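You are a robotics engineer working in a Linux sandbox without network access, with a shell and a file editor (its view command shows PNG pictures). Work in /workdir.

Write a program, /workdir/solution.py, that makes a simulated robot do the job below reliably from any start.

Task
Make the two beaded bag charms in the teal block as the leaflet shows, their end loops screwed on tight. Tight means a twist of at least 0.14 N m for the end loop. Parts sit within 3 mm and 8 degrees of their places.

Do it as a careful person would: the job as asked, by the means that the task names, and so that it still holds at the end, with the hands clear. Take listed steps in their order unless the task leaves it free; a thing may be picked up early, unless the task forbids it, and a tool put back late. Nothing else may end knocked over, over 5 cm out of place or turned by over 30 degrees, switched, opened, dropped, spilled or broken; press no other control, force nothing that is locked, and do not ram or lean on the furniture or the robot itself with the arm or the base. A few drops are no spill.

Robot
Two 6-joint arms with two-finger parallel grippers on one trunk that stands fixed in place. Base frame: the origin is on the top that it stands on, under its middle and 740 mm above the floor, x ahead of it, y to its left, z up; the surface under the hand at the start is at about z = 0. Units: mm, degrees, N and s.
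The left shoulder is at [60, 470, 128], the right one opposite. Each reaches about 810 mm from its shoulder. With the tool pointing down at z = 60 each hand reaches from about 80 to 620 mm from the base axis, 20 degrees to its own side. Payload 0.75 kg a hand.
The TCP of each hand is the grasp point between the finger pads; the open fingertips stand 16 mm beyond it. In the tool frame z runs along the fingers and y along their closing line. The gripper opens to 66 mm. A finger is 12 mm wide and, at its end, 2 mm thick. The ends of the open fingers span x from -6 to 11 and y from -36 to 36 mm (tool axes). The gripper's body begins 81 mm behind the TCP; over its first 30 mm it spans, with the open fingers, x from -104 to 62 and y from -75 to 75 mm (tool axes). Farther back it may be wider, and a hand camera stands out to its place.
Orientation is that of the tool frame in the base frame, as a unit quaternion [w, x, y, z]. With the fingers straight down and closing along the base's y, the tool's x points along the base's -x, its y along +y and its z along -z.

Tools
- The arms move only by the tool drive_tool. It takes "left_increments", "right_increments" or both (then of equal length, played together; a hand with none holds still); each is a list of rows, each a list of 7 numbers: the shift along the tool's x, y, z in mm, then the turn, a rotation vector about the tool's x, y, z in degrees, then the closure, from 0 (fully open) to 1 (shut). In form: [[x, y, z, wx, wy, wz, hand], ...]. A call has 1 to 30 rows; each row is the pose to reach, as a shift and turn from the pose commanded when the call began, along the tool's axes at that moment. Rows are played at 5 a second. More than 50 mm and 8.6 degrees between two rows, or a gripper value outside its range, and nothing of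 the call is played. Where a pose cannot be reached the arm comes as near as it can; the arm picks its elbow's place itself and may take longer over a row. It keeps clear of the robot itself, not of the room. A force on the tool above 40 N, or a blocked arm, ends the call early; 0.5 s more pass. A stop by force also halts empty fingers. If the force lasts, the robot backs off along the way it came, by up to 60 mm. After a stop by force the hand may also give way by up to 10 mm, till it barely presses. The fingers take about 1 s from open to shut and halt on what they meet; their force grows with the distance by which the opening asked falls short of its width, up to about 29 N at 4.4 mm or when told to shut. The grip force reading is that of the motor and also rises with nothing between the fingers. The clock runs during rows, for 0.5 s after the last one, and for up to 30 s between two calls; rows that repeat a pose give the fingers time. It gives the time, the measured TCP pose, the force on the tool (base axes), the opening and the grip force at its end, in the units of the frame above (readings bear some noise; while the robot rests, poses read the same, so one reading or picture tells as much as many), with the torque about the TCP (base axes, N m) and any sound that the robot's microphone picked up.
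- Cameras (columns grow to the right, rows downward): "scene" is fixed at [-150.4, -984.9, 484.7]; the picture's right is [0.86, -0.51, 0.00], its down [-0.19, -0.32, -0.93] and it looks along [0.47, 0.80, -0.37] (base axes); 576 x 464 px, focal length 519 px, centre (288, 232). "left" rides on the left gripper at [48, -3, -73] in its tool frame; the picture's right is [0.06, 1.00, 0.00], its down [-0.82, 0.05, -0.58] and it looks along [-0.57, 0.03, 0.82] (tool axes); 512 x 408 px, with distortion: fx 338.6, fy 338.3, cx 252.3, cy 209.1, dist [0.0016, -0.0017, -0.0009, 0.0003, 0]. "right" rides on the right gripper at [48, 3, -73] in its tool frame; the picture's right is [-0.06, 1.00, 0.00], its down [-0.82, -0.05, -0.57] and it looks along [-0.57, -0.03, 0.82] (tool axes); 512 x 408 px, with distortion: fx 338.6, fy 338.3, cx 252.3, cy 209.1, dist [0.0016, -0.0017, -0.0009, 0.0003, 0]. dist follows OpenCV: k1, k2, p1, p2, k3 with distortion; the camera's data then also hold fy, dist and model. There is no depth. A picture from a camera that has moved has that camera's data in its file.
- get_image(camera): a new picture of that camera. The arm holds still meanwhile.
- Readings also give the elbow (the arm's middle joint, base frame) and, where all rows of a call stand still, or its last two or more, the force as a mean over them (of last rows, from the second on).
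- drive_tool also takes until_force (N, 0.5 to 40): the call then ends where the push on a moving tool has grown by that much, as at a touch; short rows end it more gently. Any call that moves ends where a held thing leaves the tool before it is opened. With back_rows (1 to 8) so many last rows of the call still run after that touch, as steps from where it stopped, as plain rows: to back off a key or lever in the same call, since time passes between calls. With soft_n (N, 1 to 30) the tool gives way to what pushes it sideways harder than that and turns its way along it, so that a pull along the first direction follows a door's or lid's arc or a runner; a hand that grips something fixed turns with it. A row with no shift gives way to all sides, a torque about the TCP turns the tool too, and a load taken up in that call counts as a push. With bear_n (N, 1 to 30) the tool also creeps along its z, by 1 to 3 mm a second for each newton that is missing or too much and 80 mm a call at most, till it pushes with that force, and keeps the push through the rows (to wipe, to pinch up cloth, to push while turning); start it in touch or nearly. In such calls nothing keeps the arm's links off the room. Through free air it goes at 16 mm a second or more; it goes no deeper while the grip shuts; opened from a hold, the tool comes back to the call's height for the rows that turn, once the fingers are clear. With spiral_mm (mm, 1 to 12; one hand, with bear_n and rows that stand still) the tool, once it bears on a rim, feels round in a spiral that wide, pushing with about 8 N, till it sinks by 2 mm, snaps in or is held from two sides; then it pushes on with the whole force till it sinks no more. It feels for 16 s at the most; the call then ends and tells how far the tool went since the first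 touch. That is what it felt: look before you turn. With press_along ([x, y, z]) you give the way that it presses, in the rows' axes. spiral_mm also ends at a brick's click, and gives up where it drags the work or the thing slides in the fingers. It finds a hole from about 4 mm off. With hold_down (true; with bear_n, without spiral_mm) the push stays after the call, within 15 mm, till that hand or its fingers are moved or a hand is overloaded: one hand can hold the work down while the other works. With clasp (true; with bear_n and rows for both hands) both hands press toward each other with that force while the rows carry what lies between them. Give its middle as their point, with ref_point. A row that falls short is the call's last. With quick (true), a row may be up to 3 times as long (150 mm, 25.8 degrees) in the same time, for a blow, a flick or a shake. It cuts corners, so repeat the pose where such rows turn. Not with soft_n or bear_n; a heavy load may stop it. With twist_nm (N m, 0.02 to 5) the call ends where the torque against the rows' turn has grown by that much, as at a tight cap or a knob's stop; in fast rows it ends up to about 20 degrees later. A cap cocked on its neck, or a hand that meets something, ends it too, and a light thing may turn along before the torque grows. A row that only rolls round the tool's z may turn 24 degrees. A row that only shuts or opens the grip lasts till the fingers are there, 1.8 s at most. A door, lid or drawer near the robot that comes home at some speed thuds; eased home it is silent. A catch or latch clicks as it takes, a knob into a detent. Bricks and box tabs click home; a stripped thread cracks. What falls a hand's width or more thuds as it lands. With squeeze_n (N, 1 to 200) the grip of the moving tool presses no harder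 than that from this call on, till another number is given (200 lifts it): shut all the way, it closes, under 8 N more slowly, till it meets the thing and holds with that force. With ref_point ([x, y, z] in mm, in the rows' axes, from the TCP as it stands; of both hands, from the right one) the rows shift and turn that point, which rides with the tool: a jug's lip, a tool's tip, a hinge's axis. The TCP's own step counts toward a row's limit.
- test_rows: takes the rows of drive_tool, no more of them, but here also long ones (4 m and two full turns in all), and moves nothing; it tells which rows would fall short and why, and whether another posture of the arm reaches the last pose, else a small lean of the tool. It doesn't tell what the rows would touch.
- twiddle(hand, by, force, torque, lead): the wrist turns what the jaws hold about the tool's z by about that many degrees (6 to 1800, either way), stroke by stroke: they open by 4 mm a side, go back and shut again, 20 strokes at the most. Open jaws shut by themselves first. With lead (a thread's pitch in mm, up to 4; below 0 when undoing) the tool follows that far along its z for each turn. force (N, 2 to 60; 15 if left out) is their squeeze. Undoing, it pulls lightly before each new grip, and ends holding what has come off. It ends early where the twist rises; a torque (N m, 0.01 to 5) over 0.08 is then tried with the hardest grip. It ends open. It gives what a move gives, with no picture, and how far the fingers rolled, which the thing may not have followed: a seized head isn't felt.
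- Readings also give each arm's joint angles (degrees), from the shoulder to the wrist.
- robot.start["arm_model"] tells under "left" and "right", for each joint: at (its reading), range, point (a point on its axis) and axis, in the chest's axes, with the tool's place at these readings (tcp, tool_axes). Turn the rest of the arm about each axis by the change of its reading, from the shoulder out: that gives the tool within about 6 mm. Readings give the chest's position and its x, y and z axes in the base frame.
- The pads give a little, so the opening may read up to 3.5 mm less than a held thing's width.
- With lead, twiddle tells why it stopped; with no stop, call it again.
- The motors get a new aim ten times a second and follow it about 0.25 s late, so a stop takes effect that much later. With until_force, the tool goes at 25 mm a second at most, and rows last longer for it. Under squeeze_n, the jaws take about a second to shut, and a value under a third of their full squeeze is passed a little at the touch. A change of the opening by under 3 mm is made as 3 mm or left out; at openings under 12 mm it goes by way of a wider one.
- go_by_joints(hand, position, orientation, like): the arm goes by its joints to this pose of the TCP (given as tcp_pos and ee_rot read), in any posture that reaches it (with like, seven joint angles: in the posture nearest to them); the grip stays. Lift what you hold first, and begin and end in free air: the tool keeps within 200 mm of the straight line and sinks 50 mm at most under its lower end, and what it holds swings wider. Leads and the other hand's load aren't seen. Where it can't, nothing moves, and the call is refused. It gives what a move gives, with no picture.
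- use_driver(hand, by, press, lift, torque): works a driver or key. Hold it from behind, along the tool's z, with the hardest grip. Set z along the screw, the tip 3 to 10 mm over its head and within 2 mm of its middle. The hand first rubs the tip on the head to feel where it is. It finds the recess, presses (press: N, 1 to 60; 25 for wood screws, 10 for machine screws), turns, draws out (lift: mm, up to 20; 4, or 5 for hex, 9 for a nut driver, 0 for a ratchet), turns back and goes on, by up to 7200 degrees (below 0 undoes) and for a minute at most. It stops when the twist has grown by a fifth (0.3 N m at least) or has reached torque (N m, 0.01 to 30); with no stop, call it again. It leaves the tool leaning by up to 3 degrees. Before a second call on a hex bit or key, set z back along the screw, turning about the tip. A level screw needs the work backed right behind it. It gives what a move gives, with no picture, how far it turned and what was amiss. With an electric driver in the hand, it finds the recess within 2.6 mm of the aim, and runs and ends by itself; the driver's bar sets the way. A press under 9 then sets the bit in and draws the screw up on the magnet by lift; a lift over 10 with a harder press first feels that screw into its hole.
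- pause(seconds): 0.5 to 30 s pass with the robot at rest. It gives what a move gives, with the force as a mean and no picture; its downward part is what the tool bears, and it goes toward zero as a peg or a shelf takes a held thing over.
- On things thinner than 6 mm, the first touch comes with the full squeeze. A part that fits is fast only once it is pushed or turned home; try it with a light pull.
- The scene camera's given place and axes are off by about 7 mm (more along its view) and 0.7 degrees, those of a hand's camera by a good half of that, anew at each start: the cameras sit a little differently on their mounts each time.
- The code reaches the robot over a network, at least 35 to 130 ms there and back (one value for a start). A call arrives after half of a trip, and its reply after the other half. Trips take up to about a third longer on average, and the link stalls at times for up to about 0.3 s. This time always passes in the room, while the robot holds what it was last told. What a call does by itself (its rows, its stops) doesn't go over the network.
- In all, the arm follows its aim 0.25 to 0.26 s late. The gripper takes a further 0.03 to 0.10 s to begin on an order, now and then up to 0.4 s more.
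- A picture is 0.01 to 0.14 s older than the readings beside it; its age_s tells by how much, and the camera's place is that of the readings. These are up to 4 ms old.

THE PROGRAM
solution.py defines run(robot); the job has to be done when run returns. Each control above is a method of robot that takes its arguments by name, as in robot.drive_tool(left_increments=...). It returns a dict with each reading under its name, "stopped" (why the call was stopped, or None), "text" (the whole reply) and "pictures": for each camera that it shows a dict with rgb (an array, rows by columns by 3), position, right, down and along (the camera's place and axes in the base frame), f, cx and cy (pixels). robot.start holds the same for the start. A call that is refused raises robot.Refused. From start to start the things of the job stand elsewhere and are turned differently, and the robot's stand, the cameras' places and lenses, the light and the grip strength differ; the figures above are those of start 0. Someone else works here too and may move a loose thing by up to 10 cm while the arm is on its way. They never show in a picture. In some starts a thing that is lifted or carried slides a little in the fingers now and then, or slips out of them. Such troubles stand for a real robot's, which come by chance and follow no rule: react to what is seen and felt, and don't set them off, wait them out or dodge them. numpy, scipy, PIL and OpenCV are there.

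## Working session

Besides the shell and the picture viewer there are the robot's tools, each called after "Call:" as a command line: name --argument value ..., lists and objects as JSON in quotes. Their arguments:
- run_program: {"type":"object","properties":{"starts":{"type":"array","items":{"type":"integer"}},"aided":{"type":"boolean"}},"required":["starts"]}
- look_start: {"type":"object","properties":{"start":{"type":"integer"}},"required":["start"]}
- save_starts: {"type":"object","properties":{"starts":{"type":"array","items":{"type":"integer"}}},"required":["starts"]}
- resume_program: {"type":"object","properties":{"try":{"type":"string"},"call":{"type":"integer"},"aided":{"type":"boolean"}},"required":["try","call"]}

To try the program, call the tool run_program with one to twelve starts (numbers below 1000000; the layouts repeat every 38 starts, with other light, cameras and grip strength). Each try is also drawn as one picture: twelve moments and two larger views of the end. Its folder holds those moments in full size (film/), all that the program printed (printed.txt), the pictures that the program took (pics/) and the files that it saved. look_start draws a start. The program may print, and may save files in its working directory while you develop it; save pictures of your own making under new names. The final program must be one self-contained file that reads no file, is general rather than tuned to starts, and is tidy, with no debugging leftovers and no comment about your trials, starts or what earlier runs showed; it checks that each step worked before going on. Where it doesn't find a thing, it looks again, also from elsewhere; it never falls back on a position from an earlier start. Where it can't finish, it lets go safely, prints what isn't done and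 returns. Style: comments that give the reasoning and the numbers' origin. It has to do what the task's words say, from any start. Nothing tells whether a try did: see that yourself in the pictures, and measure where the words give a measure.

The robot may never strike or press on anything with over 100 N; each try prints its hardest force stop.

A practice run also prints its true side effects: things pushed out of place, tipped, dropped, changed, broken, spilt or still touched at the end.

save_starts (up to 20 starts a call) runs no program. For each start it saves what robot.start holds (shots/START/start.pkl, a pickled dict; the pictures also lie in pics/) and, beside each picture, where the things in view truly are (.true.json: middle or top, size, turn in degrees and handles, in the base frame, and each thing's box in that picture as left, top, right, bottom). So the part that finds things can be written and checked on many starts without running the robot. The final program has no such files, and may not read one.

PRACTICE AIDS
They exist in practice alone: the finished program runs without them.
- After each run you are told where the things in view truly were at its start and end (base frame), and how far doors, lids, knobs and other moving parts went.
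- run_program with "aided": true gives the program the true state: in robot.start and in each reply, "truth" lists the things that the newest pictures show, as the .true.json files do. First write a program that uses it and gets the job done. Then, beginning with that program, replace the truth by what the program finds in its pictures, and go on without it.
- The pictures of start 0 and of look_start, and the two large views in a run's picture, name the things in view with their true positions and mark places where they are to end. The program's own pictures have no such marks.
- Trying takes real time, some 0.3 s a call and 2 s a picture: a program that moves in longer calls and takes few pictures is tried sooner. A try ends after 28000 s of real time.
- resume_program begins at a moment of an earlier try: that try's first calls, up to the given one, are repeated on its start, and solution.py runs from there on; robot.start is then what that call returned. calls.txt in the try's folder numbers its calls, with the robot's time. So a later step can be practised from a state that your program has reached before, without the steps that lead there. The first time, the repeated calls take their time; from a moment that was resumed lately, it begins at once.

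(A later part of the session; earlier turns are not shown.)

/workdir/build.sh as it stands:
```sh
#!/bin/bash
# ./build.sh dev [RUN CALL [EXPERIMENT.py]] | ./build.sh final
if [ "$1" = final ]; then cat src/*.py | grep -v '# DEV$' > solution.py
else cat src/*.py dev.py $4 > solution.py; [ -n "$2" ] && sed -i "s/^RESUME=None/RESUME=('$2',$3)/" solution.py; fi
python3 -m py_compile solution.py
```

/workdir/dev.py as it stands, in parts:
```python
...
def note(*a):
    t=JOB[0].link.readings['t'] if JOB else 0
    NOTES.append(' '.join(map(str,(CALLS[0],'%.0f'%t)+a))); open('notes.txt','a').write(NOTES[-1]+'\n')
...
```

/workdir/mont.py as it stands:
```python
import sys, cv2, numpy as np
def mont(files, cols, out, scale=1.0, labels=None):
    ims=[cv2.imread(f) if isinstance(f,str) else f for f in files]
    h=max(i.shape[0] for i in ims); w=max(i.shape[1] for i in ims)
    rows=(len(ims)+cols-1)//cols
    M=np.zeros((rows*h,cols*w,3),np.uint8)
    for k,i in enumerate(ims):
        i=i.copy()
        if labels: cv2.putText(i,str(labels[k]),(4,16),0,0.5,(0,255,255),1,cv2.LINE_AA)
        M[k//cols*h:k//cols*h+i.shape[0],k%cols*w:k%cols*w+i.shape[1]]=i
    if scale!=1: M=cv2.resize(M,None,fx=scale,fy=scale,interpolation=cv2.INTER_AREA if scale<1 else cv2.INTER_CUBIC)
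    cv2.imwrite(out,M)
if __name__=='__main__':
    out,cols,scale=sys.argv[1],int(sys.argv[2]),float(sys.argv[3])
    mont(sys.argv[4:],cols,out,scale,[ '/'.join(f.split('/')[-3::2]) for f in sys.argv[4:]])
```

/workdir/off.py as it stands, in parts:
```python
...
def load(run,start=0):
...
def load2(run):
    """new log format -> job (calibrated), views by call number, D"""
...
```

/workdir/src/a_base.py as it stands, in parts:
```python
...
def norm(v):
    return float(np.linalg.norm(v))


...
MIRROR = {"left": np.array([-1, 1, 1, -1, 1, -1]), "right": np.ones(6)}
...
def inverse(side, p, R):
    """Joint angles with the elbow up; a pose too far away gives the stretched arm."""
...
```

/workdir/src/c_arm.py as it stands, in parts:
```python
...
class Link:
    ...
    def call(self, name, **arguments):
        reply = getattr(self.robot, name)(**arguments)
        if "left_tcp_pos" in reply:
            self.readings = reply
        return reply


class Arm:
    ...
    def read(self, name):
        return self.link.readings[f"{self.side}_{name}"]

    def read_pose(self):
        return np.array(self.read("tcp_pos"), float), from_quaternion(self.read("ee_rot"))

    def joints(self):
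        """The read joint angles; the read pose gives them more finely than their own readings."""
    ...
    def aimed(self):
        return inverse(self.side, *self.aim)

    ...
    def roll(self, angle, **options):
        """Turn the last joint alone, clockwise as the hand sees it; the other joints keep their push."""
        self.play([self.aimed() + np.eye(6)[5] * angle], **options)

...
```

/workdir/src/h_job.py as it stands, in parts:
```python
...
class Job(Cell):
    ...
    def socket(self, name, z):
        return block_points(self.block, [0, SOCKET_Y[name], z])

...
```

Call:
resume_program --try "021_start0" --call 527 --aided true

```text
start 0: the program ran to its end; ended at 855 s after 138 calls; force stops 0; side effects: ch eye0 is still touched; picture: runs/022_start0/film.png
truly, at the start (base frame, mm): charm bar middle [219.0, 107.0, 49.0], turned -88.0 degrees; round bead middle [173.0, -36.0, 9.0], turned -100.0 degrees; long bead middle [278.0, 166.0, 10.0], turned -123.0 degrees; flat bead middle [361.0, -310.0, 5.0], turned -46.0 degrees; faceted bead middle [369.0, -97.0, 8.0], turned -19.0 degrees; charm bar middle [392.0, -177.0, 49.0], turned -47.0 degrees; faceted bead middle [277.0, -346.0, 8.0], turned 76.0 degrees; flat bead middle [164.0, 125.0, 5.0], turned -96.0 degrees; round bead middle [223.0, 203.0, 9.0], turned -134.0 degrees; long bead middle [85.0, -139.0, 10.0], turned -104.0 degrees; end loop middle [340.0, -186.0, 8.0], turned -139.0 degrees; end loop middle [242.0, -265.0, 8.0], turned -22.0 degrees; leaflet middle [543.0, -41.0, 133.0], turned -95.0 degrees; bead pattern card middle [490.0, -496.0, 133.0], turned -66.0 degrees; round stone middle [270.0, 505.0, 8.0], turned -90.0 degrees
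truly, at the end (base frame, mm): charm bar middle [259.0, -49.0, 64.0], turned -3.0 degrees; round bead middle [260.0, -49.0, 43.0], turned -123.0 degrees; flat bead middle [259.0, -132.0, 80.0], turned 90.0 degrees; long bead middle [260.0, -49.0, 71.0], turned -35.0 degrees; flat bead middle [260.0, -132.0, 53.0], turned 1.0 degrees; faceted bead middle [259.0, -50.0, 98.0], turned -4.0 degrees; charm bar middle [260.0, -132.0, 63.0], turned -90.0 degrees; faceted bead middle [259.0, -132.0, 42.0], turned 106.0 degrees; flat bead middle [260.0, -50.0, 86.0], turned -4.0 degrees; round bead middle [260.0, -132.0, 67.0], turned -86.0 degrees; flat bead middle [259.0, -48.0, 57.0], turned -111.0 degrees; long bead middle [259.0, -133.0, 95.0], turned -126.0 degrees; end loop middle [258.0, -49.0, 121.0], turned 137.0 degrees; end loop middle [242.0, -265.0, 8.0], turned -22.0 degrees; leaflet middle [543.0, -41.0, 133.0], turned -95.0 degrees; round stone middle [270.0, 505.0, 8.0], turned -90.0 degrees
done 607
troubles: []
```

```bash
cd /workdir; cat runs/022_start0/notes.txt | cut -c1-220 | sed "s/('cha', //; s/('end', //; s/np.float64//g"
```

```text
471 701 begin [ 0.3  0.5 -0.8] [ 65.7  24.   76.1  -2.8  80.9 -69.6] [[260.0, -48.0, 63.0], -1.0, 0), [261.0, -49.0, 123.0], -66.0, 0)] [('cha', [260.0, -48.0, 63.0], -1.0, 0), ('end', [261.0, -49.0, 123.
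474 705 grip 0 [-0.3  0.1 -0. ] 14.5 [[260.0, -49.0, 64.0], 0.0, 0), [260.0, -50.0, 124.0], -64.0, 0)]
475 706 0 -104.6 -0.06 [0.09, 0.1, 0.02] [1.7, 5.6, 0.6] 14.5 [[260.0, -48.0, 64.0], -1.0, 1), [259.0, -49.0, 124.0], -79.0, 1)] []
476 708 1 -89.9 -0.34 [0.39, -0.01, 0.04] [0.2, 2.6, 0.0] 14.5 [[259.0, -48.0, 64.0], -1.0, 1), [258.0, -49.0, 124.0], -93.0, 1)] []
477 709 2 -74.8 -0.24 [0.4, -0.05, 0.04] [1.1, 2.9, -0.4] 14.5 [[259.0, -48.0, 64.0], -2.0, 1), [258.0, -49.0, 124.0], -108.0, 1)] []
478 710 3 -59.6 -0.01 [0.36, 0.0, 0.01] [-0.2, 0.5, 0.0] 14.5 [[259.0, -48.0, 65.0], 0.0, 1), [258.0, -49.0, 125.0], -123.0, 1)] []
479 711 4 -44.8 -0.25 [0.18, 0.04, 0.0] [1.4, 3.3, -0.3] 14.5 [[259.0, -49.0, 65.0], 0.0, 1), [258.0, -50.0, 125.0], -138.0, 1)] []
480 712 5 -30.0 -0.41 [-0.07, -0.03, 0.05] [3.3, 6.7, 0.8] 14.2 [[260.0, -48.0, 65.0], -3.0, 1), [258.0, -49.0, 125.0], -153.0, 1)] []
481 713 6 -14.5 0.01 [0.29, 0.01, 0.04] [1.6, 5.6, 0.1] 14.2 [[259.0, -48.0, 65.0], -3.0, 1), [258.0, -49.0, 125.0], -168.0, 1)] []
482 714 7 0.4 -0.04 [0.32, 0.03, 0.02] [-0.4, 0.6, 0.1] 14.2 [[259.0, -49.0, 65.0], -3.0, 1), [258.0, -50.0, 125.0], 177.0, 1)] []
483 716 8 15.1 -0.3 [0.18, 0.04, 0.05] [1.6, 3.7, -1.0] 14.2 [[259.0, -49.0, 66.0], -3.0, 1), [257.0, -49.0, 125.0], 162.0, 1)] []
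484 717 9 30.4 -0.09 [0.0, 0.15, 0.0] [1.9, 6.5, -1.6] 14.2 [[259.0, -49.0, 66.0], -3.0, 2), [257.0, -49.0, 125.0], 147.0, 2)] []
485 718 10 45.2 -0.26 [0.14, 0.06, 0.0] [2.1, 4.2, -3.0] 14.2 [[259.0, -48.0, 66.0], -3.0, 2), [256.0, -48.0, 126.0], 133.0, 2)] []
486 719 11 60.2 -0.28 [0.12, 0.07, 0.05] [-0.1, 1.6, -3.5] 14.2 [[259.0, -48.0, 66.0], -3.0, 2), [256.0, -48.0, 126.0], 118.0, 2)] []
487 720 12 74.9 -0.5 [0.36, -0.04, 0.07] [-2.0, -1.3, -5.1] 14.2 [[259.0, -48.0, 66.0], -2.0, 2), [256.0, -47.0, 126.0], 103.0, 2)] []
488 721 13 90.4 -0.03 [0.38, -0.06, 0.11] [-2.4, -2.7, -3.8] 14.2 [[259.0, -48.0, 67.0], -3.0, 2), [257.0, -47.0, 127.0], 88.0, 2)] []
489 722 14 105.1 -0.35 [0.0, 0.12, -0.01] [0.8, 5.6, 0.1] 14.2 [[259.0, -48.0, 67.0], -3.0, 2), [257.0, -47.0, 127.0], 73.0, 2)] []
490 724 15 120.2 -0.26 [0.2, 0.06, 0.05] [0.9, 1.5, -2.6] 14.2 [[259.0, -48.0, 67.0], -3.0, 1), [258.0, -47.0, 127.0], 58.0, 1)] []
491 724 pic [[259.0, -48.0, 67.0], -3.0, 1), [258.0, -47.0, 127.0], 58.0, 1)]
500 734 grip 1 [ 1.8 -0.4  1.8] 14.5 [[260.0, -49.0, 63.0], 2.0, 1), [260.0, -49.0, 123.0], 66.0, 1)]
501 736 0 -105.4 -0.48 [-0.14, -0.07, 0.03] [1.8, 3.4, 0.1] 14.2 [[259.0, -48.0, 63.0], -3.0, 1), [259.0, -48.0, 123.0], 53.0, 1)] []
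502 737 1 -90.5 -0.62 [-0.11, -0.07, 0.07] [-0.3, -1.1, -0.3] 14.2 [[260.0, -48.0, 64.0], -3.0, 1), [260.0, -47.0, 123.0], 38.0, 1)] []
503 738 2 -75.5 -0.55 [-0.04, -0.1, 0.04] [-0.7, -2.4, -0.1] 14.2 [[260.0, -48.0, 64.0], -3.0, 1), [260.0, -47.0, 123.0], 24.0, 1)] []
504 739 3 -60.2 -0.25 [-0.06, -0.07, 0.03] [-1.7, -4.6, -0.3] 14.2 [[260.0, -48.0, 64.0], -3.0, 1), [260.0, -47.0, 123.0], 9.0, 1)] []
505 740 4 -45.2 -0.32 [-0.02, 0.1, 0.04] [-2.0, -3.4, 0.0] 14.2 [[260.0, -47.0, 64.0], -3.0, 1), [260.0, -47.0, 123.0], -6.0, 1)] []
506 741 5 -30.2 -0.32 [0.2, 0.08, 0.02] [-3.0, -4.3, -0.2] 14.2 [[260.0, -47.0, 64.0], -3.0, 1), [260.0, -46.0, 123.0], -21.0, 1)] []
507 742 6 -15.5 -0.55 [-0.08, 0.16, 0.0] [-1.3, 2.0, -0.1] 14.2 [[260.0, -47.0, 64.0], -2.0, 1), [260.0, -46.0, 123.0], -36.0, 1)] []
508 744 7 -0.2 -0.23 [-0.12, 0.15, -0.02] [0.3, 1.2, 0.4] 14.2 [[260.0, -47.0, 64.0], -3.0, 1), [260.0, -46.0, 123.0], -51.0, 1)] []
509 745 8 14.8 -0.23 [-0.11, 0.18, 0.0] [0.1, 1.3, -0.5] 14.2 [[260.0, -47.0, 64.0], -3.0, 1), [261.0, -47.0, 123.0], -66.0, 1)] []
510 746 9 29.7 -0.37 [-0.12, 0.17, 0.05] [0.8, 2.6, -0.8] 14.2 [[260.0, -47.0, 64.0], -3.0, 1), [261.0, -47.0, 123.0], -80.0, 1)] []
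511 747 10 44.7 -0.34 [-0.01, 0.1, 0.07] [-1.0, 0.1, 0.8] 14.2 [[260.0, -47.0, 64.0], -3.0, 1), [261.0, -48.0, 123.0], -96.0, 1)] []
512 748 11 59.7 -0.37 [-0.1, 0.1, 0.04] [-0.8, 2.5, 0.3] 14.2 [[260.0, -48.0, 64.0], -3.0, 1), [261.0, -48.0, 123.0], -110.0, 1)] []
513 749 12 74.9 -0.23 [-0.18, 0.15, 0.04] [0.6, 2.0, 0.9] 14.2 [[260.0, -48.0, 64.0], -3.0, 1), [260.0, -49.0, 123.0], -126.0, 0)] []
514 750 13 89.9 -0.19 [0.25, -0.02, 0.07] [-1.6, -2.5, -0.1] 14.2 [[260.0, -48.0, 64.0], -3.0, 0), [260.0, -49.0, 123.0], -141.0, 0)] []
515 752 14 104.9 -0.18 [0.28, -0.03, 0.05] [-1.7, -3.5, 0.1] 14.2 [[260.0, -48.0, 64.0], -3.0, 1), [260.0, -49.0, 124.0], -156.0, 1)] []
516 753 15 119.8 -0.23 [0.09, 0.03, 0.02] [0.7, 2.7, -0.5] 14.2 [[260.0, -49.0, 65.0], -3.0, 1), [259.0, -50.0, 124.0], -170.0, 1)] []
517 753 pic [[260.0, -49.0, 65.0], -3.0, 1), [259.0, -50.0, 124.0], -171.0, 1)]
525 763 grip 2 [-0.4  0.  -0.4] 15.1 [[260.0, -48.0, 63.0], -2.0, 0), [259.0, -49.0, 122.0], -170.0, 0)]
526 764 0 -104.7 -0.45 [-0.29, 0.05, 0.02] [2.2, 4.4, 2.2] 15.1 [[260.0, -48.0, 63.0], -3.0, 0), [259.0, -49.0, 122.0], 176.0, 0)] []
527 765 1 -89.7 -0.48 [-0.14, -0.03, 0.04] [1.3, 2.7, -0.3] 15.1 [[260.0, -48.0, 63.0], -3.0, 0), [259.0, -49.0, 122.0], 161.0, 0)] []
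528 766 2 -74.5 -0.31 [-0.23, 0.03, 0.04] [1.3, 3.8, 1.6] 15.1 [[260.0, -48.0, 63.0], -3.0, 1), [259.0, -49.0, 122.0], 146.0, 1)] []
529 767 3 -59.6 -0.39 [-0.1, -0.02, 0.03] [0.6, 2.5, 0.6] 15.1 [[260.0, -48.0, 63.0], -3.0, 1), [259.0, -48.0, 122.0], 131.0, 1)] []
530 768 4 -45.0 -0.77 [-0.06, -0.05, 0.08] [0.5, 2.7, 0.1] 15.1 [[260.0, -48.0, 63.0], -3.0, 1), [259.0, -48.0, 122.0], 117.0, 1)] []
531 770 5 -29.6 -0.38 [-0.05, 0.09, 0.0] [1.4, 2.9, 0.2] 15.1 [[259.0, -49.0, 64.0], -3.0, 1), [259.0, -48.0, 122.0], 101.0, 1)] []
532 771 6 -14.5 -0.23 [0.07, 0.03, 0.03] [0.7, 2.1, 0.1] 15.1 [[259.0, -48.0, 64.0], -3.0, 1), [258.0, -48.0, 122.0], 86.0, 1)] []
533 772 7 0.5 -0.25 [-0.09, 0.07, 0.03] [-0.1, 0.6, 0.7] 15.1 [[259.0, -48.0, 64.0], -3.0, 1), [258.0, -48.0, 122.0], 71.0, 1)] []
534 773 8 15.7 -0.09 [0.14, 0.07, 0.04] [0.3, 0.3, -0.1] 15.1 [[259.0, -48.0, 64.0], -3.0, 1), [258.0, -48.0, 122.0], 56.0, 1)] []
535 774 9 30.3 -0.43 [0.17, 0.01, 0.01] [-2.0, -2.9, 0.1] 15.1 [[259.0, -48.0, 64.0], -3.0, 1), [258.0, -48.0, 123.0], 42.0, 1)] []
536 775 10 45.3 -0.51 [0.18, -0.01, 0.05] [-1.7, -2.2, 0.0] 15.1 [[259.0, -48.0, 64.0], -2.0, 2), [258.0, -48.0, 123.0], 27.0, 2)] []
537 776 11 60.4 -0.34 [0.27, 0.0, 0.06] [-2.7, -3.5, 0.0] 15.1 [[259.0, -48.0, 64.0], -2.0, 2), [258.0, -48.0, 123.0], 12.0, 2)] []
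538 778 12 75.7 -0.05 [0.03, 0.03, 0.0] [-1.0, -1.5, 0.2] 15.1 [[259.0, -48.0, 64.0], -2.0, 2), [258.0, -48.0, 123.0], -4.0, 2)] []
539 779 13 90.5 -0.26 [0.17, 0.06, -0.01] [-0.4, 0.6, 0.9] 15.1 [[259.0, -48.0, 64.0], -2.0, 2), [258.0, -48.0, 123.0], -19.0, 2)] []
540 780 14 105.7 -0.07 [0.14, 0.0, 0.01] [0.4, -0.1, 0.0] 15.1 [[259.0, -48.0, 64.0], -2.0, 2), [258.0, -48.0, 123.0], -34.0, 2)] []
541 781 15 120.3 -0.49 [0.14, -0.02, 0.07] [0.5, 1.2, 0.0] 15.1 [[259.0, -48.0, 64.0], -2.0, 1), [258.0, -48.0, 123.0], -48.0, 2)] []
542 781 pic [[259.0, -48.0, 64.0], -2.0, 1), [258.0, -48.0, 123.0], -48.0, 2)]
551 792 grip 3 [ 1.  -0.  -0.2] 15.1 [[260.0, -48.0, 63.0], -2.0, 0), [261.0, -49.0, 122.0], -47.0, 0)]
552 793 0 -105.3 -0.6 [-0.18, 0.03, 0.01] [0.2, 0.4, -0.4] 15.1 [[260.0, -48.0, 63.0], -3.0, 0), [261.0, -49.0, 122.0], -62.0, 0)] []
553 794 1 -90.4 -0.67 [0.01, -0.03, 0.03] [0.6, -2.4, 1.2] 15.1 [[260.0, -48.0, 63.0], -3.0, 0), [261.0, -49.0, 122.0], -77.0, 0)] []
554 795 2 -75.4 -0.67 [-0.28, 0.05, 0.02] [2.0, 6.0, 1.9] 15.1 [[260.0, -48.0, 63.0], -3.0, 0), [260.0, -49.0, 122.0], -93.0, 0)] []
555 796 3 -60.4 -0.68 [-0.12, 0.0, 0.07] [-1.4, -0.9, 0.2] 15.1 [[260.0, -48.0, 63.0], -3.0, 0), [260.0, -49.0, 122.0], -108.0, 0)] []
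556 798 4 -45.1 -0.32 [0.15, 0.02, 0.05] [-0.7, -1.9, 0.5] 15.1 [[260.0, -48.0, 63.0], -3.0, 0), [259.0, -48.0, 122.0], -123.0, 0)] []
557 799 5 -30.2 -0.48 [-0.2, 0.02, 0.03] [-0.8, 1.1, -0.9] 15.1 [[260.0, -48.0, 64.0], -3.0, 0), [259.0, -48.0, 122.0], -138.0, 0)] []
558 800 6 -15.1 -0.31 [0.13, 0.02, 0.02] [-1.2, -2.6, 0.1] 15.1 [[260.0, -48.0, 64.0], -3.0, 0), [259.0, -48.0, 122.0], -154.0, 0)] []
559 801 7 -0.2 -0.44 [-0.09, -0.02, 0.04] [0.1, -0.1, -0.3] 15.1 [[260.0, -48.0, 64.0], -3.0, 0), [259.0, -48.0, 122.0], -169.0, 0)] []
560 802 8 14.5 -0.78 [-0.17, -0.01, 0.04] [0.3, 0.6, -1.0] 15.1 [[260.0, -48.0, 64.0], -3.0, 0), [260.0, -48.0, 122.0], 176.0, 0)] []
561 803 9 29.5 -0.71 [-0.03, -0.03, 0.06] [-0.6, -0.7, -0.3] 14.8 [[260.0, -48.0, 64.0], -3.0, 1), [260.0, -48.0, 122.0], 161.0, 1)] []
562 805 10 44.7 -0.6 [-0.07, 0.0, 0.05] [0.3, -0.4, 0.4] 14.8 [[260.0, -48.0, 64.0], -3.0, 1), [260.0, -48.0, 122.0], 146.0, 1)] []
563 806 11 59.5 -0.76 [0.07, -0.07, 0.06] [-1.5, -3.0, -0.4] 14.8 [[260.0, -48.0, 64.0], -3.0, 1), [260.0, -48.0, 122.0], 130.0, 1)] []
564 807 12 74.9 -0.41 [0.03, -0.08, 0.11] [-0.2, -0.7, 0.6] 14.8 [[261.0, -48.0, 64.0], -3.0, 1), [261.0, -48.0, 122.0], 115.0, 1)] []
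565 808 13 89.8 -0.5 [0.06, -0.1, 0.06] [-1.9, -2.8, -0.4] 14.8 [[260.0, -48.0, 64.0], -3.0, 1), [261.0, -48.0, 122.0], 99.0, 1)] []
566 809 14 104.8 -0.47 [-0.04, -0.05, 0.03] [-0.5, -0.4, -0.1] 14.8 [[260.0, -48.0, 64.0], -3.0, 1), [261.0, -48.0, 122.0], 84.0, 1)] []
567 810 15 119.9 -0.38 [0.14, 0.04, 0.02] [-1.3, -1.8, -0.1] 14.8 [[260.0, -48.0, 64.0], -3.0, 1), [261.0, -48.0, 122.0], 68.0, 1)] []
568 810 pic [[260.0, -48.0, 64.0], -3.0, 1), [261.0, -48.0, 122.0], 68.0, 1)]
577 821 grip 4 [ 1.2 -0.1 -1.7] 14.2 [[260.0, -48.0, 63.0], 1.0, 1), [260.0, -48.0, 122.0], 72.0, 1)]
578 822 0 -105.6 -0.38 [-0.04, -0.01, 0.06] [1.5, 0.7, -0.4] 14.2 [[260.0, -48.0, 64.0], -3.0, 1), [260.0, -48.0, 122.0], 57.0, 1)] []
579 824 1 -90.6 -0.35 [-0.2, 0.02, 0.02] [1.6, 3.5, 0.6] 14.2 [[260.0, -48.0, 63.0], -3.0, 0), [260.0, -48.0, 122.0], 43.0, 1)] []
580 825 2 -75.5 -0.28 [-0.26, 0.05, 0.04] [0.8, 1.1, 1.0] 14.2 [[260.0, -48.0, 63.0], -1.0, 1), [261.0, -48.0, 122.0], 28.0, 1)] []
581 826 3 -60.9 -0.73 [-0.15, -0.02, 0.07] [0.3, 0.2, -0.1] 14.2 [[260.0, -48.0, 63.0], 0.0, 1), [261.0, -48.0, 122.0], 13.0, 1)] []
582 827 4 -45.9 -0.69 [-0.05, -0.05, 0.06] [-1.7, -1.4, 0.0] 14.2 [[260.0, -48.0, 63.0], 0.0, 1), [261.0, -48.0, 121.0], -2.0, 1)] []
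583 828 5 -30.9 -0.68 [-0.31, 0.2, 0.07] [0.8, 1.1, 0.4] 14.2 [[260.0, -48.0, 63.0], 0.0, 1), [260.0, -48.0, 121.0], -17.0, 1)] []
584 829 6 -15.3 -0.1 [-0.12, 0.21, 0.03] [-1.3, -0.9, 0.2] 14.2 [[260.0, -48.0, 63.0], 0.0, 1), [260.0, -48.0, 121.0], -32.0, 1)] []
585 830 7 -0.6 -0.35 [0.15, -0.07, 0.08] [-2.3, -5.1, -0.4] 14.2 [[260.0, -48.0, 64.0], -1.0, 1), [260.0, -48.0, 122.0], -47.0, 1)] []
586 832 8 14.5 -0.25 [-0.18, 0.24, 0.0] [0.7, 4.5, -0.3] 14.2 [[260.0, -47.0, 64.0], -1.0, 1), [260.0, -48.0, 122.0], -62.0, 1)] []
587 833 9 29.3 -0.53 [0.1, -0.07, 0.09] [-1.2, -1.5, -0.1] 14.2 [[260.0, -48.0, 64.0], -3.0, 1), [260.0, -48.0, 121.0], -76.0, 1)] []
588 834 10 44.1 -0.69 [0.08, -0.05, 0.05] [-1.1, -2.2, 0.2] 14.2 [[260.0, -48.0, 64.0], -3.0, 0), [260.0, -49.0, 122.0], -91.0, 0)] []
589 835 11 59.5 -0.31 [0.12, -0.08, 0.05] [-0.4, -0.6, -0.1] 14.2 [[260.0, -48.0, 64.0], -3.0, 0), [260.0, -49.0, 122.0], -107.0, 0)] []
590 836 12 74.5 -0.26 [0.17, -0.01, 0.04] [-1.2, -2.4, -0.1] 14.2 [[260.0, -48.0, 64.0], -3.0, 0), [260.0, -49.0, 122.0], -122.0, 0)] []
591 837 13 89.6 -0.23 [-0.04, -0.09, 0.07] [0.2, -1.5, -0.7] 14.2 [[260.0, -48.0, 64.0], -3.0, 1), [260.0, -50.0, 122.0], -136.0, 1)] []
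592 838 14 104.3 -0.46 [0.09, -0.07, 0.07] [-2.7, -4.4, 0.2] 14.2 [[260.0, -49.0, 64.0], -3.0, 1), [259.0, -50.0, 122.0], -151.0, 1)] []
593 840 15 119.3 -0.47 [-0.06, -0.05, 0.07] [-2.3, -3.5, 0.4] 14.2 [[260.0, -49.0, 64.0], -3.0, 1), [259.0, -50.0, 122.0], -166.0, 1)] []
594 840 pic [[260.0, -49.0, 64.0], -3.0, 1), [259.0, -50.0, 122.0], -166.0, 1)]
601 849 grip 5 [-1.1 -1.  -0.9] 15.1 [[260.0, -49.0, 64.0], -2.0, 1), [259.0, -50.0, 121.0], -165.0, 1)]
602 850 0 -104.8 -0.35 [0.08, 0.08, 0.0] [1.0, 1.4, 0.1] 14.8 [[260.0, -49.0, 64.0], -3.0, 1), [259.0, -50.0, 121.0], -175.0, 1)] []
603 851 1 -90.2 -0.75 [-0.1, 0.0, 0.03] [2.3, 3.6, 1.0] 14.2 [[260.0, -49.0, 64.0], -3.0, 1), [258.0, -50.0, 121.0], 178.0, 1)] []
604 852 2 -75.3 -0.78 [0.12, 0.06, 0.12] [0.4, 0.6, 0.1] 14.2 [[260.0, -49.0, 64.0], -3.0, 1), [258.0, -50.0, 121.0], 164.0, 1)] []
605 854 3 -60.9 -1.43 [0.0, -0.01, 0.1] [0.0, -1.4, -0.7] 14.2 [[259.0, -49.0, 64.0], -3.0, 1), [258.0, -49.0, 121.0], 150.0, 1)] []
606 855 4 -45.9 -1.37 [-0.25, 0.07, 0.2] [2.5, 4.5, 1.5] 14.2 [[259.0, -49.0, 64.0], -3.0, 1), [258.0, -49.0, 121.0], 137.0, 1)] []
607 855 pic [[259.0, -49.0, 64.0], -3.0, 1), [258.0, -49.0, 121.0], 137.0, 1)]
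```

```bash
cd /workdir; cat > y1.py <<'E'
from off import *
import sys
job,V,D=load2(sys.argv[1]); side=sys.argv[2]
arm=job.arms[side=='right']
T=D['trace']; rows=[]
for i,(c,n,r,aims) in enumerate(T[:-1]):
    if side+'_tcp_pos' not in r: continue
    job.link.readings=r; aim=T[i+1][3][side=='right']
    p,R=arm.read_pose(); tq=np.array(arm.read('torque'))
    lag=arm.joints()[5]-inverse(side,*aim)[5]; lag2=(np.delete(arm.read('joint angles'),2)*MIRROR[side])[5]-inverse(side,*aim)[5]
    if arm.read('width')<16: rows.append((c,lag,lag2,tq[2],-tq@R[:,2]))
rows=np.array(rows); print(rows[-25:])
for j in (3,4):
  for i in (1,2):
    A=np.c_[rows[:,i],np.ones(len(rows))]; k=np.linalg.lstsq(A,rows[:,j],rcond=None)[0]; print(i,j,k.round(4).tolist(),(rows[:,j]-A@k).std())
E
python3 y1.py 022_start0 right; grep -n -i "torque" runs/012_start0/printed.txt | head -2 | cut -c1-1500
```

```text
[[565.    -0.5   -0.56   0.06   0.05]
 [566.    -0.47  -0.56   0.03   0.03]
 [567.    -0.38  -0.36   0.02   0.01]
 [577.     0.1    0.11   0.02   0.02]
 [578.    -0.38  -0.39   0.06   0.06]
 [579.    -0.35  -0.39   0.02   0.03]
 [580.    -0.28  -0.39   0.04   0.06]
 [581.    -0.73  -0.79   0.07   0.08]
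 [582.    -0.69  -0.69   0.06   0.06]
 [583.    -0.68  -0.59   0.07   0.09]
 [584.    -0.1   -0.09   0.03   0.04]
 [585.    -0.35  -0.39   0.08   0.07]
 [586.    -0.25  -0.19   0.     0.02]
 [587.    -0.53  -0.59   0.09   0.08]
 [588.    -0.69  -0.69   0.05   0.04]
 [589.    -0.31  -0.39   0.05   0.04]
 [590.    -0.26  -0.39   0.04   0.03]
 [591.    -0.23  -0.39   0.07   0.07]
 [592.    -0.46  -0.49   0.07   0.06]
 [593.    -0.47  -0.49   0.07   0.07]
 [601.     0.05   0.    -0.03  -0.03]
 [602.    -0.35  -0.5    0.    -0.  ]
 [603.    -0.75  -0.7    0.03   0.04]
 [604.    -0.78  -0.7    0.12   0.11]
 [605.    -1.43  -1.4    0.1    0.1 ]]
1 3 [-0.0563, 0.0177] 0.026293081527167573
2 3 [-0.0565, 0.0162] 0.026474803453859743
1 4 [-0.0653, 0.0143] 0.02462735031898413
2 4 [-0.0646, 0.0128] 0.025013820275861017
9:dict_keys(['stopped', 'text', 't', 'left_tcp_pos', 'left_ee_rot', 'left_contact_force', 'left_mean force', 'left_torque', 'left_width', 'left_gripper_force', 'left_joint angles', 'left_elbow', 'right_tcp_pos', 'right_ee_rot', 'right_contact_force', 'right_mean force', 'right_torque', 'right_width', 'right_gripper_force', 'right_joint angles', 'right_elbow', 'chest position', 'chest axes', 'fingers rolled', 'strokes', 'pictures'])
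16:tw t 319.5 p [ 266.6  -131.33  121.5 ] F [0.9, 0.0, -0.4] T [0.1, -0.09, 0.01] w 24.4 0.1 lag [ 0.12  0.86  1.08 -0.35 -0.69 96.97] the twist at the wrist rose to the torque asked for
```

```bash
cd /workdir; tail -9 runs/022_start0/calls.txt; cat > x2.py <<'E'
def tru(job,name='left'):
    T=job.link.readings.get('truth') or []
    c=job.socket(name,0)
    return [(t['centre'],t['yaw'],t['tilt']) for t in T if ('loop' in t['name'] or 'bar' in t['name']) and norm(np.array(t['centre'][:2])-c[:2])<20]
def aim_after(run,c,side):
    T=pickle.load(open(f'/workdir/runs/{run}/log.pkl','rb'))['trace']
    return [t for t in T if t[0]>c][0][3][side=='right']
def tau(job,arm,n=4):
    v=[]
    for i in range(n):
        v.append(-np.array(arm.read('torque'))@arm.read_pose()[1][:,2])
        if i<n-1: job.link.call('pause',seconds=0.5)
    return np.round(v,2).tolist(), round(np.mean(v),3)
def experiment(job):
    arm=job.arms[1]; job.active=arm; arm.closure=1.0; arm.aim=aim_after('022_start0',601,'right')
    for k,a in enumerate([15,10]+[6]*16+[-6]*10):
        arm.roll(a); l=round(arm.joints()[5]-arm.aimed()[5],2); txt=[l for l in job.link.readings['text'].split('\n') if 'sound' in l]
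        note(k,round(arm.joints()[5],1),l,tau(job,arm),round(arm.joints()[5]-arm.aimed()[5],2),arm.read('width'),tru(job),txt)
E
./build.sh dev 017_start0 469 x2.py
```

```text
657 846.9 s drive_tool
658 847.6 s drive_tool
659 849.0 s drive_tool
660 850.1 s drive_tool
661 851.3 s drive_tool
662 852.4 s drive_tool
663 853.5 s drive_tool
664 854.7 s drive_tool
665 854.7 s get_image
```

Call:
resume_program --try "022_start0" --call 659 --aided true

```text
start 0: the program ran to its end; ended at 961 s after 110 calls; force stops 0; side effects: none; picture: runs/023_start0/film.png
truly, at the start (base frame, mm): charm bar middle [219.0, 107.0, 49.0], turned -88.0 degrees; round bead middle [173.0, -36.0, 9.0], turned -100.0 degrees; long bead middle [278.0, 166.0, 10.0], turned -123.0 degrees; flat bead middle [361.0, -310.0, 5.0], turned -46.0 degrees; faceted bead middle [369.0, -97.0, 8.0], turned -19.0 degrees; charm bar middle [392.0, -177.0, 49.0], turned -47.0 degrees; faceted bead middle [277.0, -346.0, 8.0], turned 76.0 degrees; flat bead middle [164.0, 125.0, 5.0], turned -96.0 degrees; round bead middle [223.0, 203.0, 9.0], turned -134.0 degrees; long bead middle [85.0, -139.0, 10.0], turned -104.0 degrees; end loop middle [340.0, -186.0, 8.0], turned -139.0 degrees; end loop middle [242.0, -265.0, 8.0], turned -22.0 degrees; leaflet middle [543.0, -41.0, 133.0], turned -95.0 degrees; bead pattern card middle [490.0, -496.0, 133.0], turned -66.0 degrees; round stone middle [270.0, 505.0, 8.0], turned -90.0 degrees
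truly, at the end (base frame, mm): charm bar middle [254.0, -41.0, 65.0], turned 1.0 degrees; round bead middle [257.0, -44.0, 45.0], turned -120.0 degrees; flat bead middle [259.0, -132.0, 80.0], turned 90.0 degrees; long bead middle [253.0, -40.0, 72.0], turned -32.0 degrees; flat bead middle [260.0, -132.0, 53.0], turned 1.0 degrees; charm bar middle [260.0, -132.0, 63.0], turned -90.0 degrees; faceted bead middle [259.0, -132.0, 42.0], turned 106.0 degrees; round bead middle [260.0, -132.0, 67.0], turned -86.0 degrees; flat bead middle [254.0, -42.0, 58.0], turned -109.0 degrees; long bead middle [259.0, -133.0, 95.0], turned -126.0 degrees; end loop middle [246.0, -31.0, 121.0], turned 128.0 degrees; end loop middle [242.0, -265.0, 8.0], turned -22.0 degrees; leaflet middle [543.0, -41.0, 133.0], turned -95.0 degrees; round stone middle [270.0, 505.0, 8.0], turned -90.0 degrees; oval stone middle [205.0, 510.0, 8.0], turned -65.0 degrees
FAILED Trouble('stopped in row 2 (right hand): the held thing left the tool; the commanded pose is now the measured one')
troubles: []
```

```bash
cd /workdir; cat runs/023_start0/notes.txt | cut -c1-220 | sed "s/np.float64//g"
```

```text
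473 853 0 -104.8 -0.33 ([0.05, 0.07, 0.03, 0.01], (0.042)) -0.21 14.8 [([260.0, -49.0, 64.0], -3.0, 1), ([259.0, -50.0, 121.0], -175.0, 1)] []
477 858 1 -95.1 -0.65 ([0.05, 0.05, 0.05, 0.07], (0.056)) -0.66 14.5 [([260.0, -49.0, 64.0], -3.0, 1), ([259.0, -50.0, 121.0], -178.0, 1)] []
481 862 2 -89.0 -0.51 ([0.05, 0.04, 0.04, 0.03], (0.04)) -0.36 14.2 [([260.0, -49.0, 64.0], -3.0, 1), ([258.0, -50.0, 121.0], 177.0, 1)] []
485 866 3 -83.0 -0.53 ([0.12, 0.06, 0.06, 0.03], (0.069)) -0.3 14.2 [([260.0, -49.0, 64.0], -3.0, 1), ([258.0, -50.0, 122.0], 171.0, 1)] []
489 870 4 -77.3 -0.78 ([0.1, 0.03, 0.07, 0.07], (0.07)) -0.55 14.2 [([260.0, -49.0, 64.0], -3.0, 1), ([258.0, -50.0, 122.0], 166.0, 1)] []
493 874 5 -71.6 -1.07 ([0.14, 0.06, 0.05, 0.06], (0.077)) -0.71 14.2 [([260.0, -49.0, 64.0], -3.0, 1), ([258.0, -50.0, 122.0], 160.0, 1)] []
497 878 6 -65.8 -1.32 ([0.16, 0.08, 0.07, 0.06], (0.091)) -0.64 14.2 [([259.0, -49.0, 64.0], -3.0, 2), ([258.0, -50.0, 122.0], 155.0, 2)] []
501 882 7 -59.6 -1.09 ([0.14, 0.06, 0.12, 0.09], (0.1)) -0.67 14.2 [([259.0, -49.0, 64.0], -3.0, 2), ([258.0, -50.0, 122.0], 149.0, 2)] []
505 886 8 -53.6 -1.06 ([0.17, 0.12, 0.1, 0.07], (0.114)) -0.64 14.2 [([259.0, -49.0, 64.0], -3.0, 2), ([258.0, -50.0, 122.0], 144.0, 2)] []
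509 890 9 -48.0 -1.54 ([0.21, 0.19, 0.15, 0.11], (0.164)) -0.95 14.5 [([259.0, -49.0, 64.0], -3.0, 2), ([258.0, -50.0, 122.0], 139.0, 2)] []
513 894 10 -42.3 -1.78 ([0.25, 0.19, 0.16, 0.13], (0.183)) -1.11 14.5 [([259.0, -49.0, 64.0], -3.0, 2), ([258.0, -50.0, 122.0], 134.0, 2)] []
517 898 11 -36.3 -1.82 ([0.27, 0.22, 0.19, 0.14], (0.206)) -1.21 14.5 [([259.0, -49.0, 64.0], -3.0, 2), ([258.0, -50.0, 122.0], 129.0, 2)] []
521 902 12 -30.2 -1.65 ([0.25, 0.24, 0.15, 0.17], (0.203)) -1.03 14.5 [([259.0, -49.0, 64.0], -3.0, 2), ([258.0, -49.0, 121.0], 124.0, 2)] []
525 906 13 -24.0 -1.49 ([0.23, 0.22, 0.15, 0.18], (0.196)) -0.87 14.8 [([259.0, -49.0, 64.0], -3.0, 2), ([257.0, -49.0, 122.0], 122.0, 2)] []
529 910 14 -18.0 -1.46 ([0.22, 0.21, 0.2, 0.18], (0.2)) -1.04 15.1 [([259.0, -49.0, 64.0], -3.0, 1), ([257.0, -49.0, 122.0], 121.0, 1)] []
533 915 15 -11.6 -1.06 ([0.18, 0.16, 0.15, 0.09], (0.146)) -0.81 15.1 [([259.0, -49.0, 64.0], -3.0, 1), ([257.0, -49.0, 122.0], 120.0, 1)] []
537 919 16 -5.5 -0.99 ([0.12, 0.12, 0.1, 0.14], (0.121)) -0.8 15.1 [([259.0, -49.0, 64.0], -3.0, 1), ([257.0, -49.0, 122.0], 120.0, 1)] []
541 923 17 0.9 -0.6 ([0.12, 0.09, 0.06, 0.1], (0.091)) -0.66 15.1 [([259.0, -49.0, 64.0], -3.0, 1), ([257.0, -49.0, 122.0], 120.0, 1)] []
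545 927 18 -4.2 0.32 ([-0.02, 0.01, -0.01, -0.05], (-0.018)) 0.32 15.1 [([259.0, -49.0, 64.0], 2.0, 1), ([257.0, -49.0, 122.0], 125.0, 1)] []
549 931 19 -9.2 1.35 ([-0.18, -0.13, -0.12, -0.06], (-0.122)) 0.76 15.1 [([259.0, -48.0, 64.0], 3.0, 1), ([258.0, -48.0, 122.0], 127.0, 1)] []
553 935 20 -15.5 1.01 ([-0.12, -0.08, -0.09, -0.1], (-0.097)) 0.57 15.1 [([259.0, -48.0, 64.0], 3.0, 1), ([258.0, -48.0, 122.0], 128.0, 1)] []
557 939 21 -21.8 0.75 ([-0.12, -0.07, -0.05, -0.04], (-0.07)) 0.5 15.1 [([259.0, -48.0, 65.0], 3.0, 1), ([258.0, -48.0, 122.0], 128.0, 1)] []
561 943 22 -28.2 0.32 ([-0.02, -0.02, -0.01, -0.02], (-0.016)) 0.33 14.5 [([259.0, -47.0, 65.0], 0.0, 1), ([257.0, -46.0, 122.0], 126.0, 1)] []
565 947 23 -34.0 0.5 ([-0.05, -0.07, -0.05, -0.06], (-0.059)) 0.32 14.2 [([259.0, -47.0, 64.0], 3.0, 2), ([257.0, -46.0, 122.0], 128.0, 2)] []
569 951 24 -39.6 0.87 ([-0.13, -0.09, -0.09, -0.05], (-0.092)) 0.6 14.2 [([259.0, -47.0, 64.0], 3.0, 2), ([257.0, -46.0, 122.0], 129.0, 2)] []
573 955 25 -45.1 1.41 ([-0.16, -0.14, -0.11, -0.08], (-0.123)) 0.98 14.2 [([259.0, -47.0, 64.0], 3.0, 2), ([257.0, -46.0, 122.0], 130.0, 2)] []
577 959 26 -51.7 0.84 ([-0.15, -0.09, -0.08, -0.06], (-0.093)) 0.68 13.9 [([259.0, -47.0, 64.0], 3.0, 2), ([257.0, -45.0, 122.0], 130.0, 2)] []
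579 961 Traceback (most recent call last):
  File "solution.py", line 1701, in run
    try: globals().get("experiment",Job.make_charms)(job); print('done',CALLS[0])
         ~~~~~~~~~~~~~~~~~~~~~~~~~~~~~~~~~~~~~~~~~~~^^^^^
  File "solution.py", line 1721, in experiment
    arm.roll(a); l=round(arm.joints()[5]-arm.aimed()[5],2); txt=[l for l in job.link.readings['text'].split('\n') if 'sound' in l]
    ~~~~~~~~^^^
  File "solution.py", line 477, in roll
    self.play([self.aimed() + np.eye(6)[5] * angle], **options)
    ~~~~~~~~~^^^^^^^^^^^^^^^^^^^^^^^^^^^^^^^^^^^^^^^^^^^^^^^^^^
  File "solution.py", line 435, in play
    raise Trouble(reply["stopped"])
<run_path>.Trouble: stopped in row 2 (right hand): the held thing left the tool; the commanded pose is now the measured one
```

```bash
cd /workdir; cat > y2.py <<'E'
from off import *
job,V,D=load2('021_start0'); arm=job.arms[1]; T=D['trace']
for i,(c,n,r,aims) in enumerate(T[:-1]):
    if 543<=c<=552:
        job.link.readings=r; aim=T[i+1][3][1]
        print(c,arm.joints().round(1),inverse('right',*aim).round(1),arm.read('contact_force'),arm.read_pose()[0],aim[0].round(1))
E
python3 y2.py; grep -h gripped runs/017_start2/notes.txt runs/016_start2/notes.txt | head -3; grep -h "gripped" runs/017_start0/notes.txt | head -20
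```

```text
543 [ 65.6  23.2  55.7  -2.7 102.  162.1] [ 65.6  22.9  54.8  -2.7 102.1 162.1] [-4.0, -9.2, -5.2] [260.4 -51.1 239. ] [260.9 -50.3 245.5]
544 [ 20.6 -42.9 131.9  31.   68.  122.1] [ 20.2 -43.5 132.   31.6  67.8 121.6] [2.5, 1.4, 3.1] [ 229.4 -304.1  236.3] [ 229.3 -304.3  238.9]
545 [ 20.1 -26.7 158.   57.   38.1  82.1] [ 20.2 -25.6 160.1  59.5  35.4  79.3] [0.9, -0.8, 1.8] [ 228.6 -298.1   70.6] [ 225.4 -302.7   58.1]
547 [ 23.6 -25.1 158.2  60.3  34.5  82.1] [ 27.1 -19.7 160.8  72.5  27.1  72.2] [-0.5, -0.8, 1.9] [ 229.2 -288.7   66.4] [ 228.7 -286.1   41.6]
548 [ 28.4 -16.7 157.4  74.1  28.5  70.2] [ 31.7 -10.5 159.9  93.1  23.7  53.5] [2.2, 0.2, 2.6] [ 237.5 -269.6   47.6] [ 233.6 -268.6   20.3]
549 [ 30.1 -13.7 157.3  80.1  26.9  64.9] [ 33.1  -7.2 159.4 100.7  23.5  46.5] [2.0, 0.3, 2.3] [ 238.9 -263.5   39.8] [ 235.4 -262.3   12.7]
550 [ 30.1 -13.7 157.3  80.3  27.   64.8] [ 33.1  -7.2 159.4 100.7  23.5  46.5] [0.9, -0.4, 1.8] [ 238.4 -263.5   39.3] [ 235.4 -262.3   12.7]
551 [ 26.9 -26.7 150.8  52.5  38.4  94.1] [ 30.  -23.8 152.9  57.8  31.4  90.5] [0.1, 1.8, -4.8] [ 241.8 -267.2  104.1] [ 244.2 -261.7   86.8]
552 [ 18.4 -30.8 157.5  53.   40.9  87.3] [ 22.7 -27.4 160.8  60.   32.3  83.1] [4.4, 1.3, 0.6] [ 228.5 -303.8   83.9] [ 226.1 -300.4   60.6]
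51 102 gripped 18.9 33.0
69 124 gripped 18.9 32.9
93 155 gripped 18.9 33.2
51 96 gripped 19.1 29.6
66 119 gripped 19.1 28.8
88 151 gripped 19.1 28.5
112 182 gripped 19.1 29.1
136 214 gripped 19.1 28.7
160 244 gripped 19.1 29.3
178 264 gripped 19.1 29.1
198 288 gripped 19.7 28.5
226 319 gripped 20.9 29.0
246 342 gripped 18.8 28.8
270 368 gripped 19.1 29.3
291 395 gripped 14.8 29.2
306 419 gripped 15.1 29.0
327 446 gripped 20.3 28.9
344 472 gripped 20.6 29.1
368 498 gripped 18.3 28.3
384 518 gripped 19.1 28.9
416 550 gripped 18.6 28.5
434 570 gripped 20.0 29.1
456 592 gripped 14.8 28.9
```

View /workdir/runs/021_start0/film/09_874s.png

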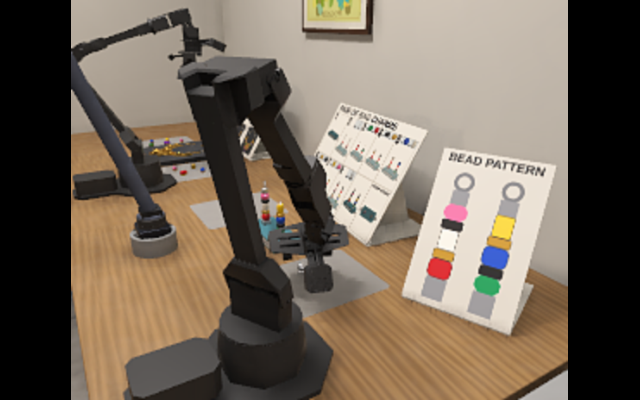

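```bash
cd /workdir; ls -t *.py | head -20; for f in t5.py t6.py t7.py; do echo "== $f"; cat $f | head -40; done
```

```text
y2.py
solution.py
x2.py
y1.py
x1.py
dev.py
t1.py
t7.py
t6.py
e11.py
t5.py
t4.py
t3.py
t2.py
k.py
off.py
b8.py
b10.py
b9.py
b7.py
== t5.py
from off import *
def rows(run):
    D=pickle.load(open(f'runs/{run}/log.pkl','rb')); T=D['trace']; out=[]
    class Rb: pass
    Rb.start=D['start']; link=Link(Rb); arms=[Arm(link,s) for s in SHOULDER]; prev=[None,None]; pa=[None,None]
    for (c,n,r,_),(_,_,_,aim) in zip(T,T[1:]):
        link.readings=r
        for i,a in enumerate(arms):
            q=a.joints(); cmd=inverse(a.side,*aim[i])
            if prev[i] is not None and n=='drive_tool' and np.abs(q-prev[i]).max()>0.5: out.append((i,c,q,cmd,q-prev[i],cmd-pa[i],a.read('width'),forward(a.side,q)[0][2]))
            prev[i]=q; pa[i]=cmd
    return out
def feats(side,q):
    p,R,P,A=forward(side,q)
    lev=lambda v: np.cross(v,-Z)@A.T     # torque about each axis
    return np.array([lev(P[2]-P[1])*(np.arange(6)<=1),lev(P[4]-P[2])*(np.arange(6)<=2),lev(R[:,2]*100),lev(R[:,0]*100)]).T/100
np.set_printoptions(precision=3)
if __name__=='__main__':
  for runs in (['017_start0','019_start0'],['017_start2']):
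    Rr=sum((rows(r) for r in runs),[])
    for arm in (0,1):
        S=[r for r in Rr if r[0]==arm and r[7]>45]
        if len(S)<25: continue
        print(runs,arm,len(S))
        for j in range(6):
            U=[r for r in S if abs(r[4][j])>1.5]
            F=np.array([[1,np.sign(r[4][j]),*feats(list(SHOULDER)[arm],r[2])[j]] for r in U]); y=np.array([r[2][j]-r[3][j] for r in U])
            F=np.column_stack([F,F[:,1]*np.abs(F[:,2]+F[:,3])*(j in(1,2))])
            f=least_squares(lambda x:np.r_[F@x-y,0.02*x],np.zeros(F.shape[1]),loss='cauchy',f_scale=.08); e=F@f.x-y
            print('  ',j,len(U),f.x.round(3),'mad %.3f p90 %.2f'%(np.median(np.abs(e)),np.percentile(np.abs(e),90)))
== t6.py
from off import *
from t5 import feats
np.set_printoptions(precision=3,suppress=True)
DATA={(s,side):[r for r in pickle.load(open(f'runs/020_start{s}/lag.pkl','rb')) if r[0]==side] for s in(0,5,11) for side in SHOULDER}
cols={0:[],1:[0,1,2,3],2:[1,2,3],3:[2,3],4:[2,3],5:[3]}
for j in range(6):
    print('joint',j)
    for key,U in DATA.items():
        G=np.array([feats(r[0],r[1])[j][cols[j]] for r in U]).reshape(len(U),-1); d=np.array([r[2][j] for r in U]); y=np.array([r[4][j]-r[1][j] for r in U]); sp=np.array([r[3]==2 for r in U])
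        n=G.shape[1]
        def m(x): g=G@x[4:]; return x[0]+g-d*(x[1]+x[2]*np.abs(g)+x[3]*sp)
        f=least_squares(lambda x:np.r_[m(x)-y,x[0]*3,.01*x],np.r_[0,.2,0,0,np.ones(n)*.2],loss='soft_l1',f_scale=.05); e=m(f.x)-y
        cr=np.array([(r[5][j]-r[4][j])*r[2][j] for r in U if r[5] is not None])
        print('  ',key,f.x,'sd %.3f'%e.std(),'creep %.3f'%cr.mean())
== t7.py
from off import *
from t5 import feats
np.set_printoptions(precision=3,suppress=True)
DATA={(s,side):[r for r in pickle.load(open(f'runs/020_start{s}/lag.pkl','rb')) if r[0]==side] for s in(0,5,11) for side in SHOULDER}
def prep(U):
    return (np.array([feats(r[0],r[1]) for r in U]),np.array([r[2] for r in U]),np.array([r[4]-r[1] for r in U]),np.array([jacobian(r[0],r[1])*np.repeat([1,2.],3)[:,None] for r in U]))
def model(x,F,d):
    g=(F@np.r_[x[0],1,x[1],x[2]])*np.r_[0,x[3:8]]
    return g-d*(x[8:14]+np.r_[0,x[14:16],x[16],x[16],0]*np.abs(g))
x0=np.r_[1.4,.7,0,.2,.15,.5,.4,0,[.14,.13,.3,.16,.2,.13],.58,.3,.3]
def ev(name,e): print(name,'rms xyz',np.sqrt((e[:,:3]**2).mean(0)),'rot',np.sqrt((e[:,3:]**2).mean(0))/2,'p95 xy',np.percentile(np.linalg.norm(e[:,:2],axis=1),95).round(2))
ALL=sum(DATA.values(),[]); F,d,y,J=prep(ALL)
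res=lambda x:np.einsum('nij,nj->ni',J,model(x,F,d)-y)
f=least_squares(lambda x:np.r_[res(x).ravel(),(x-x0)*.5],x0,loss='soft_l1'); xg=f.x; print(xg); ev('all',res(xg))
old=np.array([Arm.load(type('A',(),{'side':r[0]}),r[1])*np.where(r[2]>0,LAG[0],LAG[1]) for r in ALL]); ev('old',np.einsum('nij,nj->ni',J,old-y))
for key,U in DATA.items():
    F,d,y,J=prep(U); ev(key,res(xg))
    f=least_squares(lambda x:np.r_[res(x).ravel(),(x-xg)*3],xg,loss='soft_l1'); ev('   own',res(f.x)); print('   ',f.x.round(2))
F,d,y,J=prep(ALL); e=res(xg); sp=np.array([r[3] for r in ALL]); ev('fast',e[sp==2]); ev('slow',e[sp==6])
q2=np.array([r[1][2] for r in ALL])
for lo,hi in((20,45),(45,70),(70,110),(110,170)): ev((lo,hi),e[(q2>lo)&(q2<=hi)])
```

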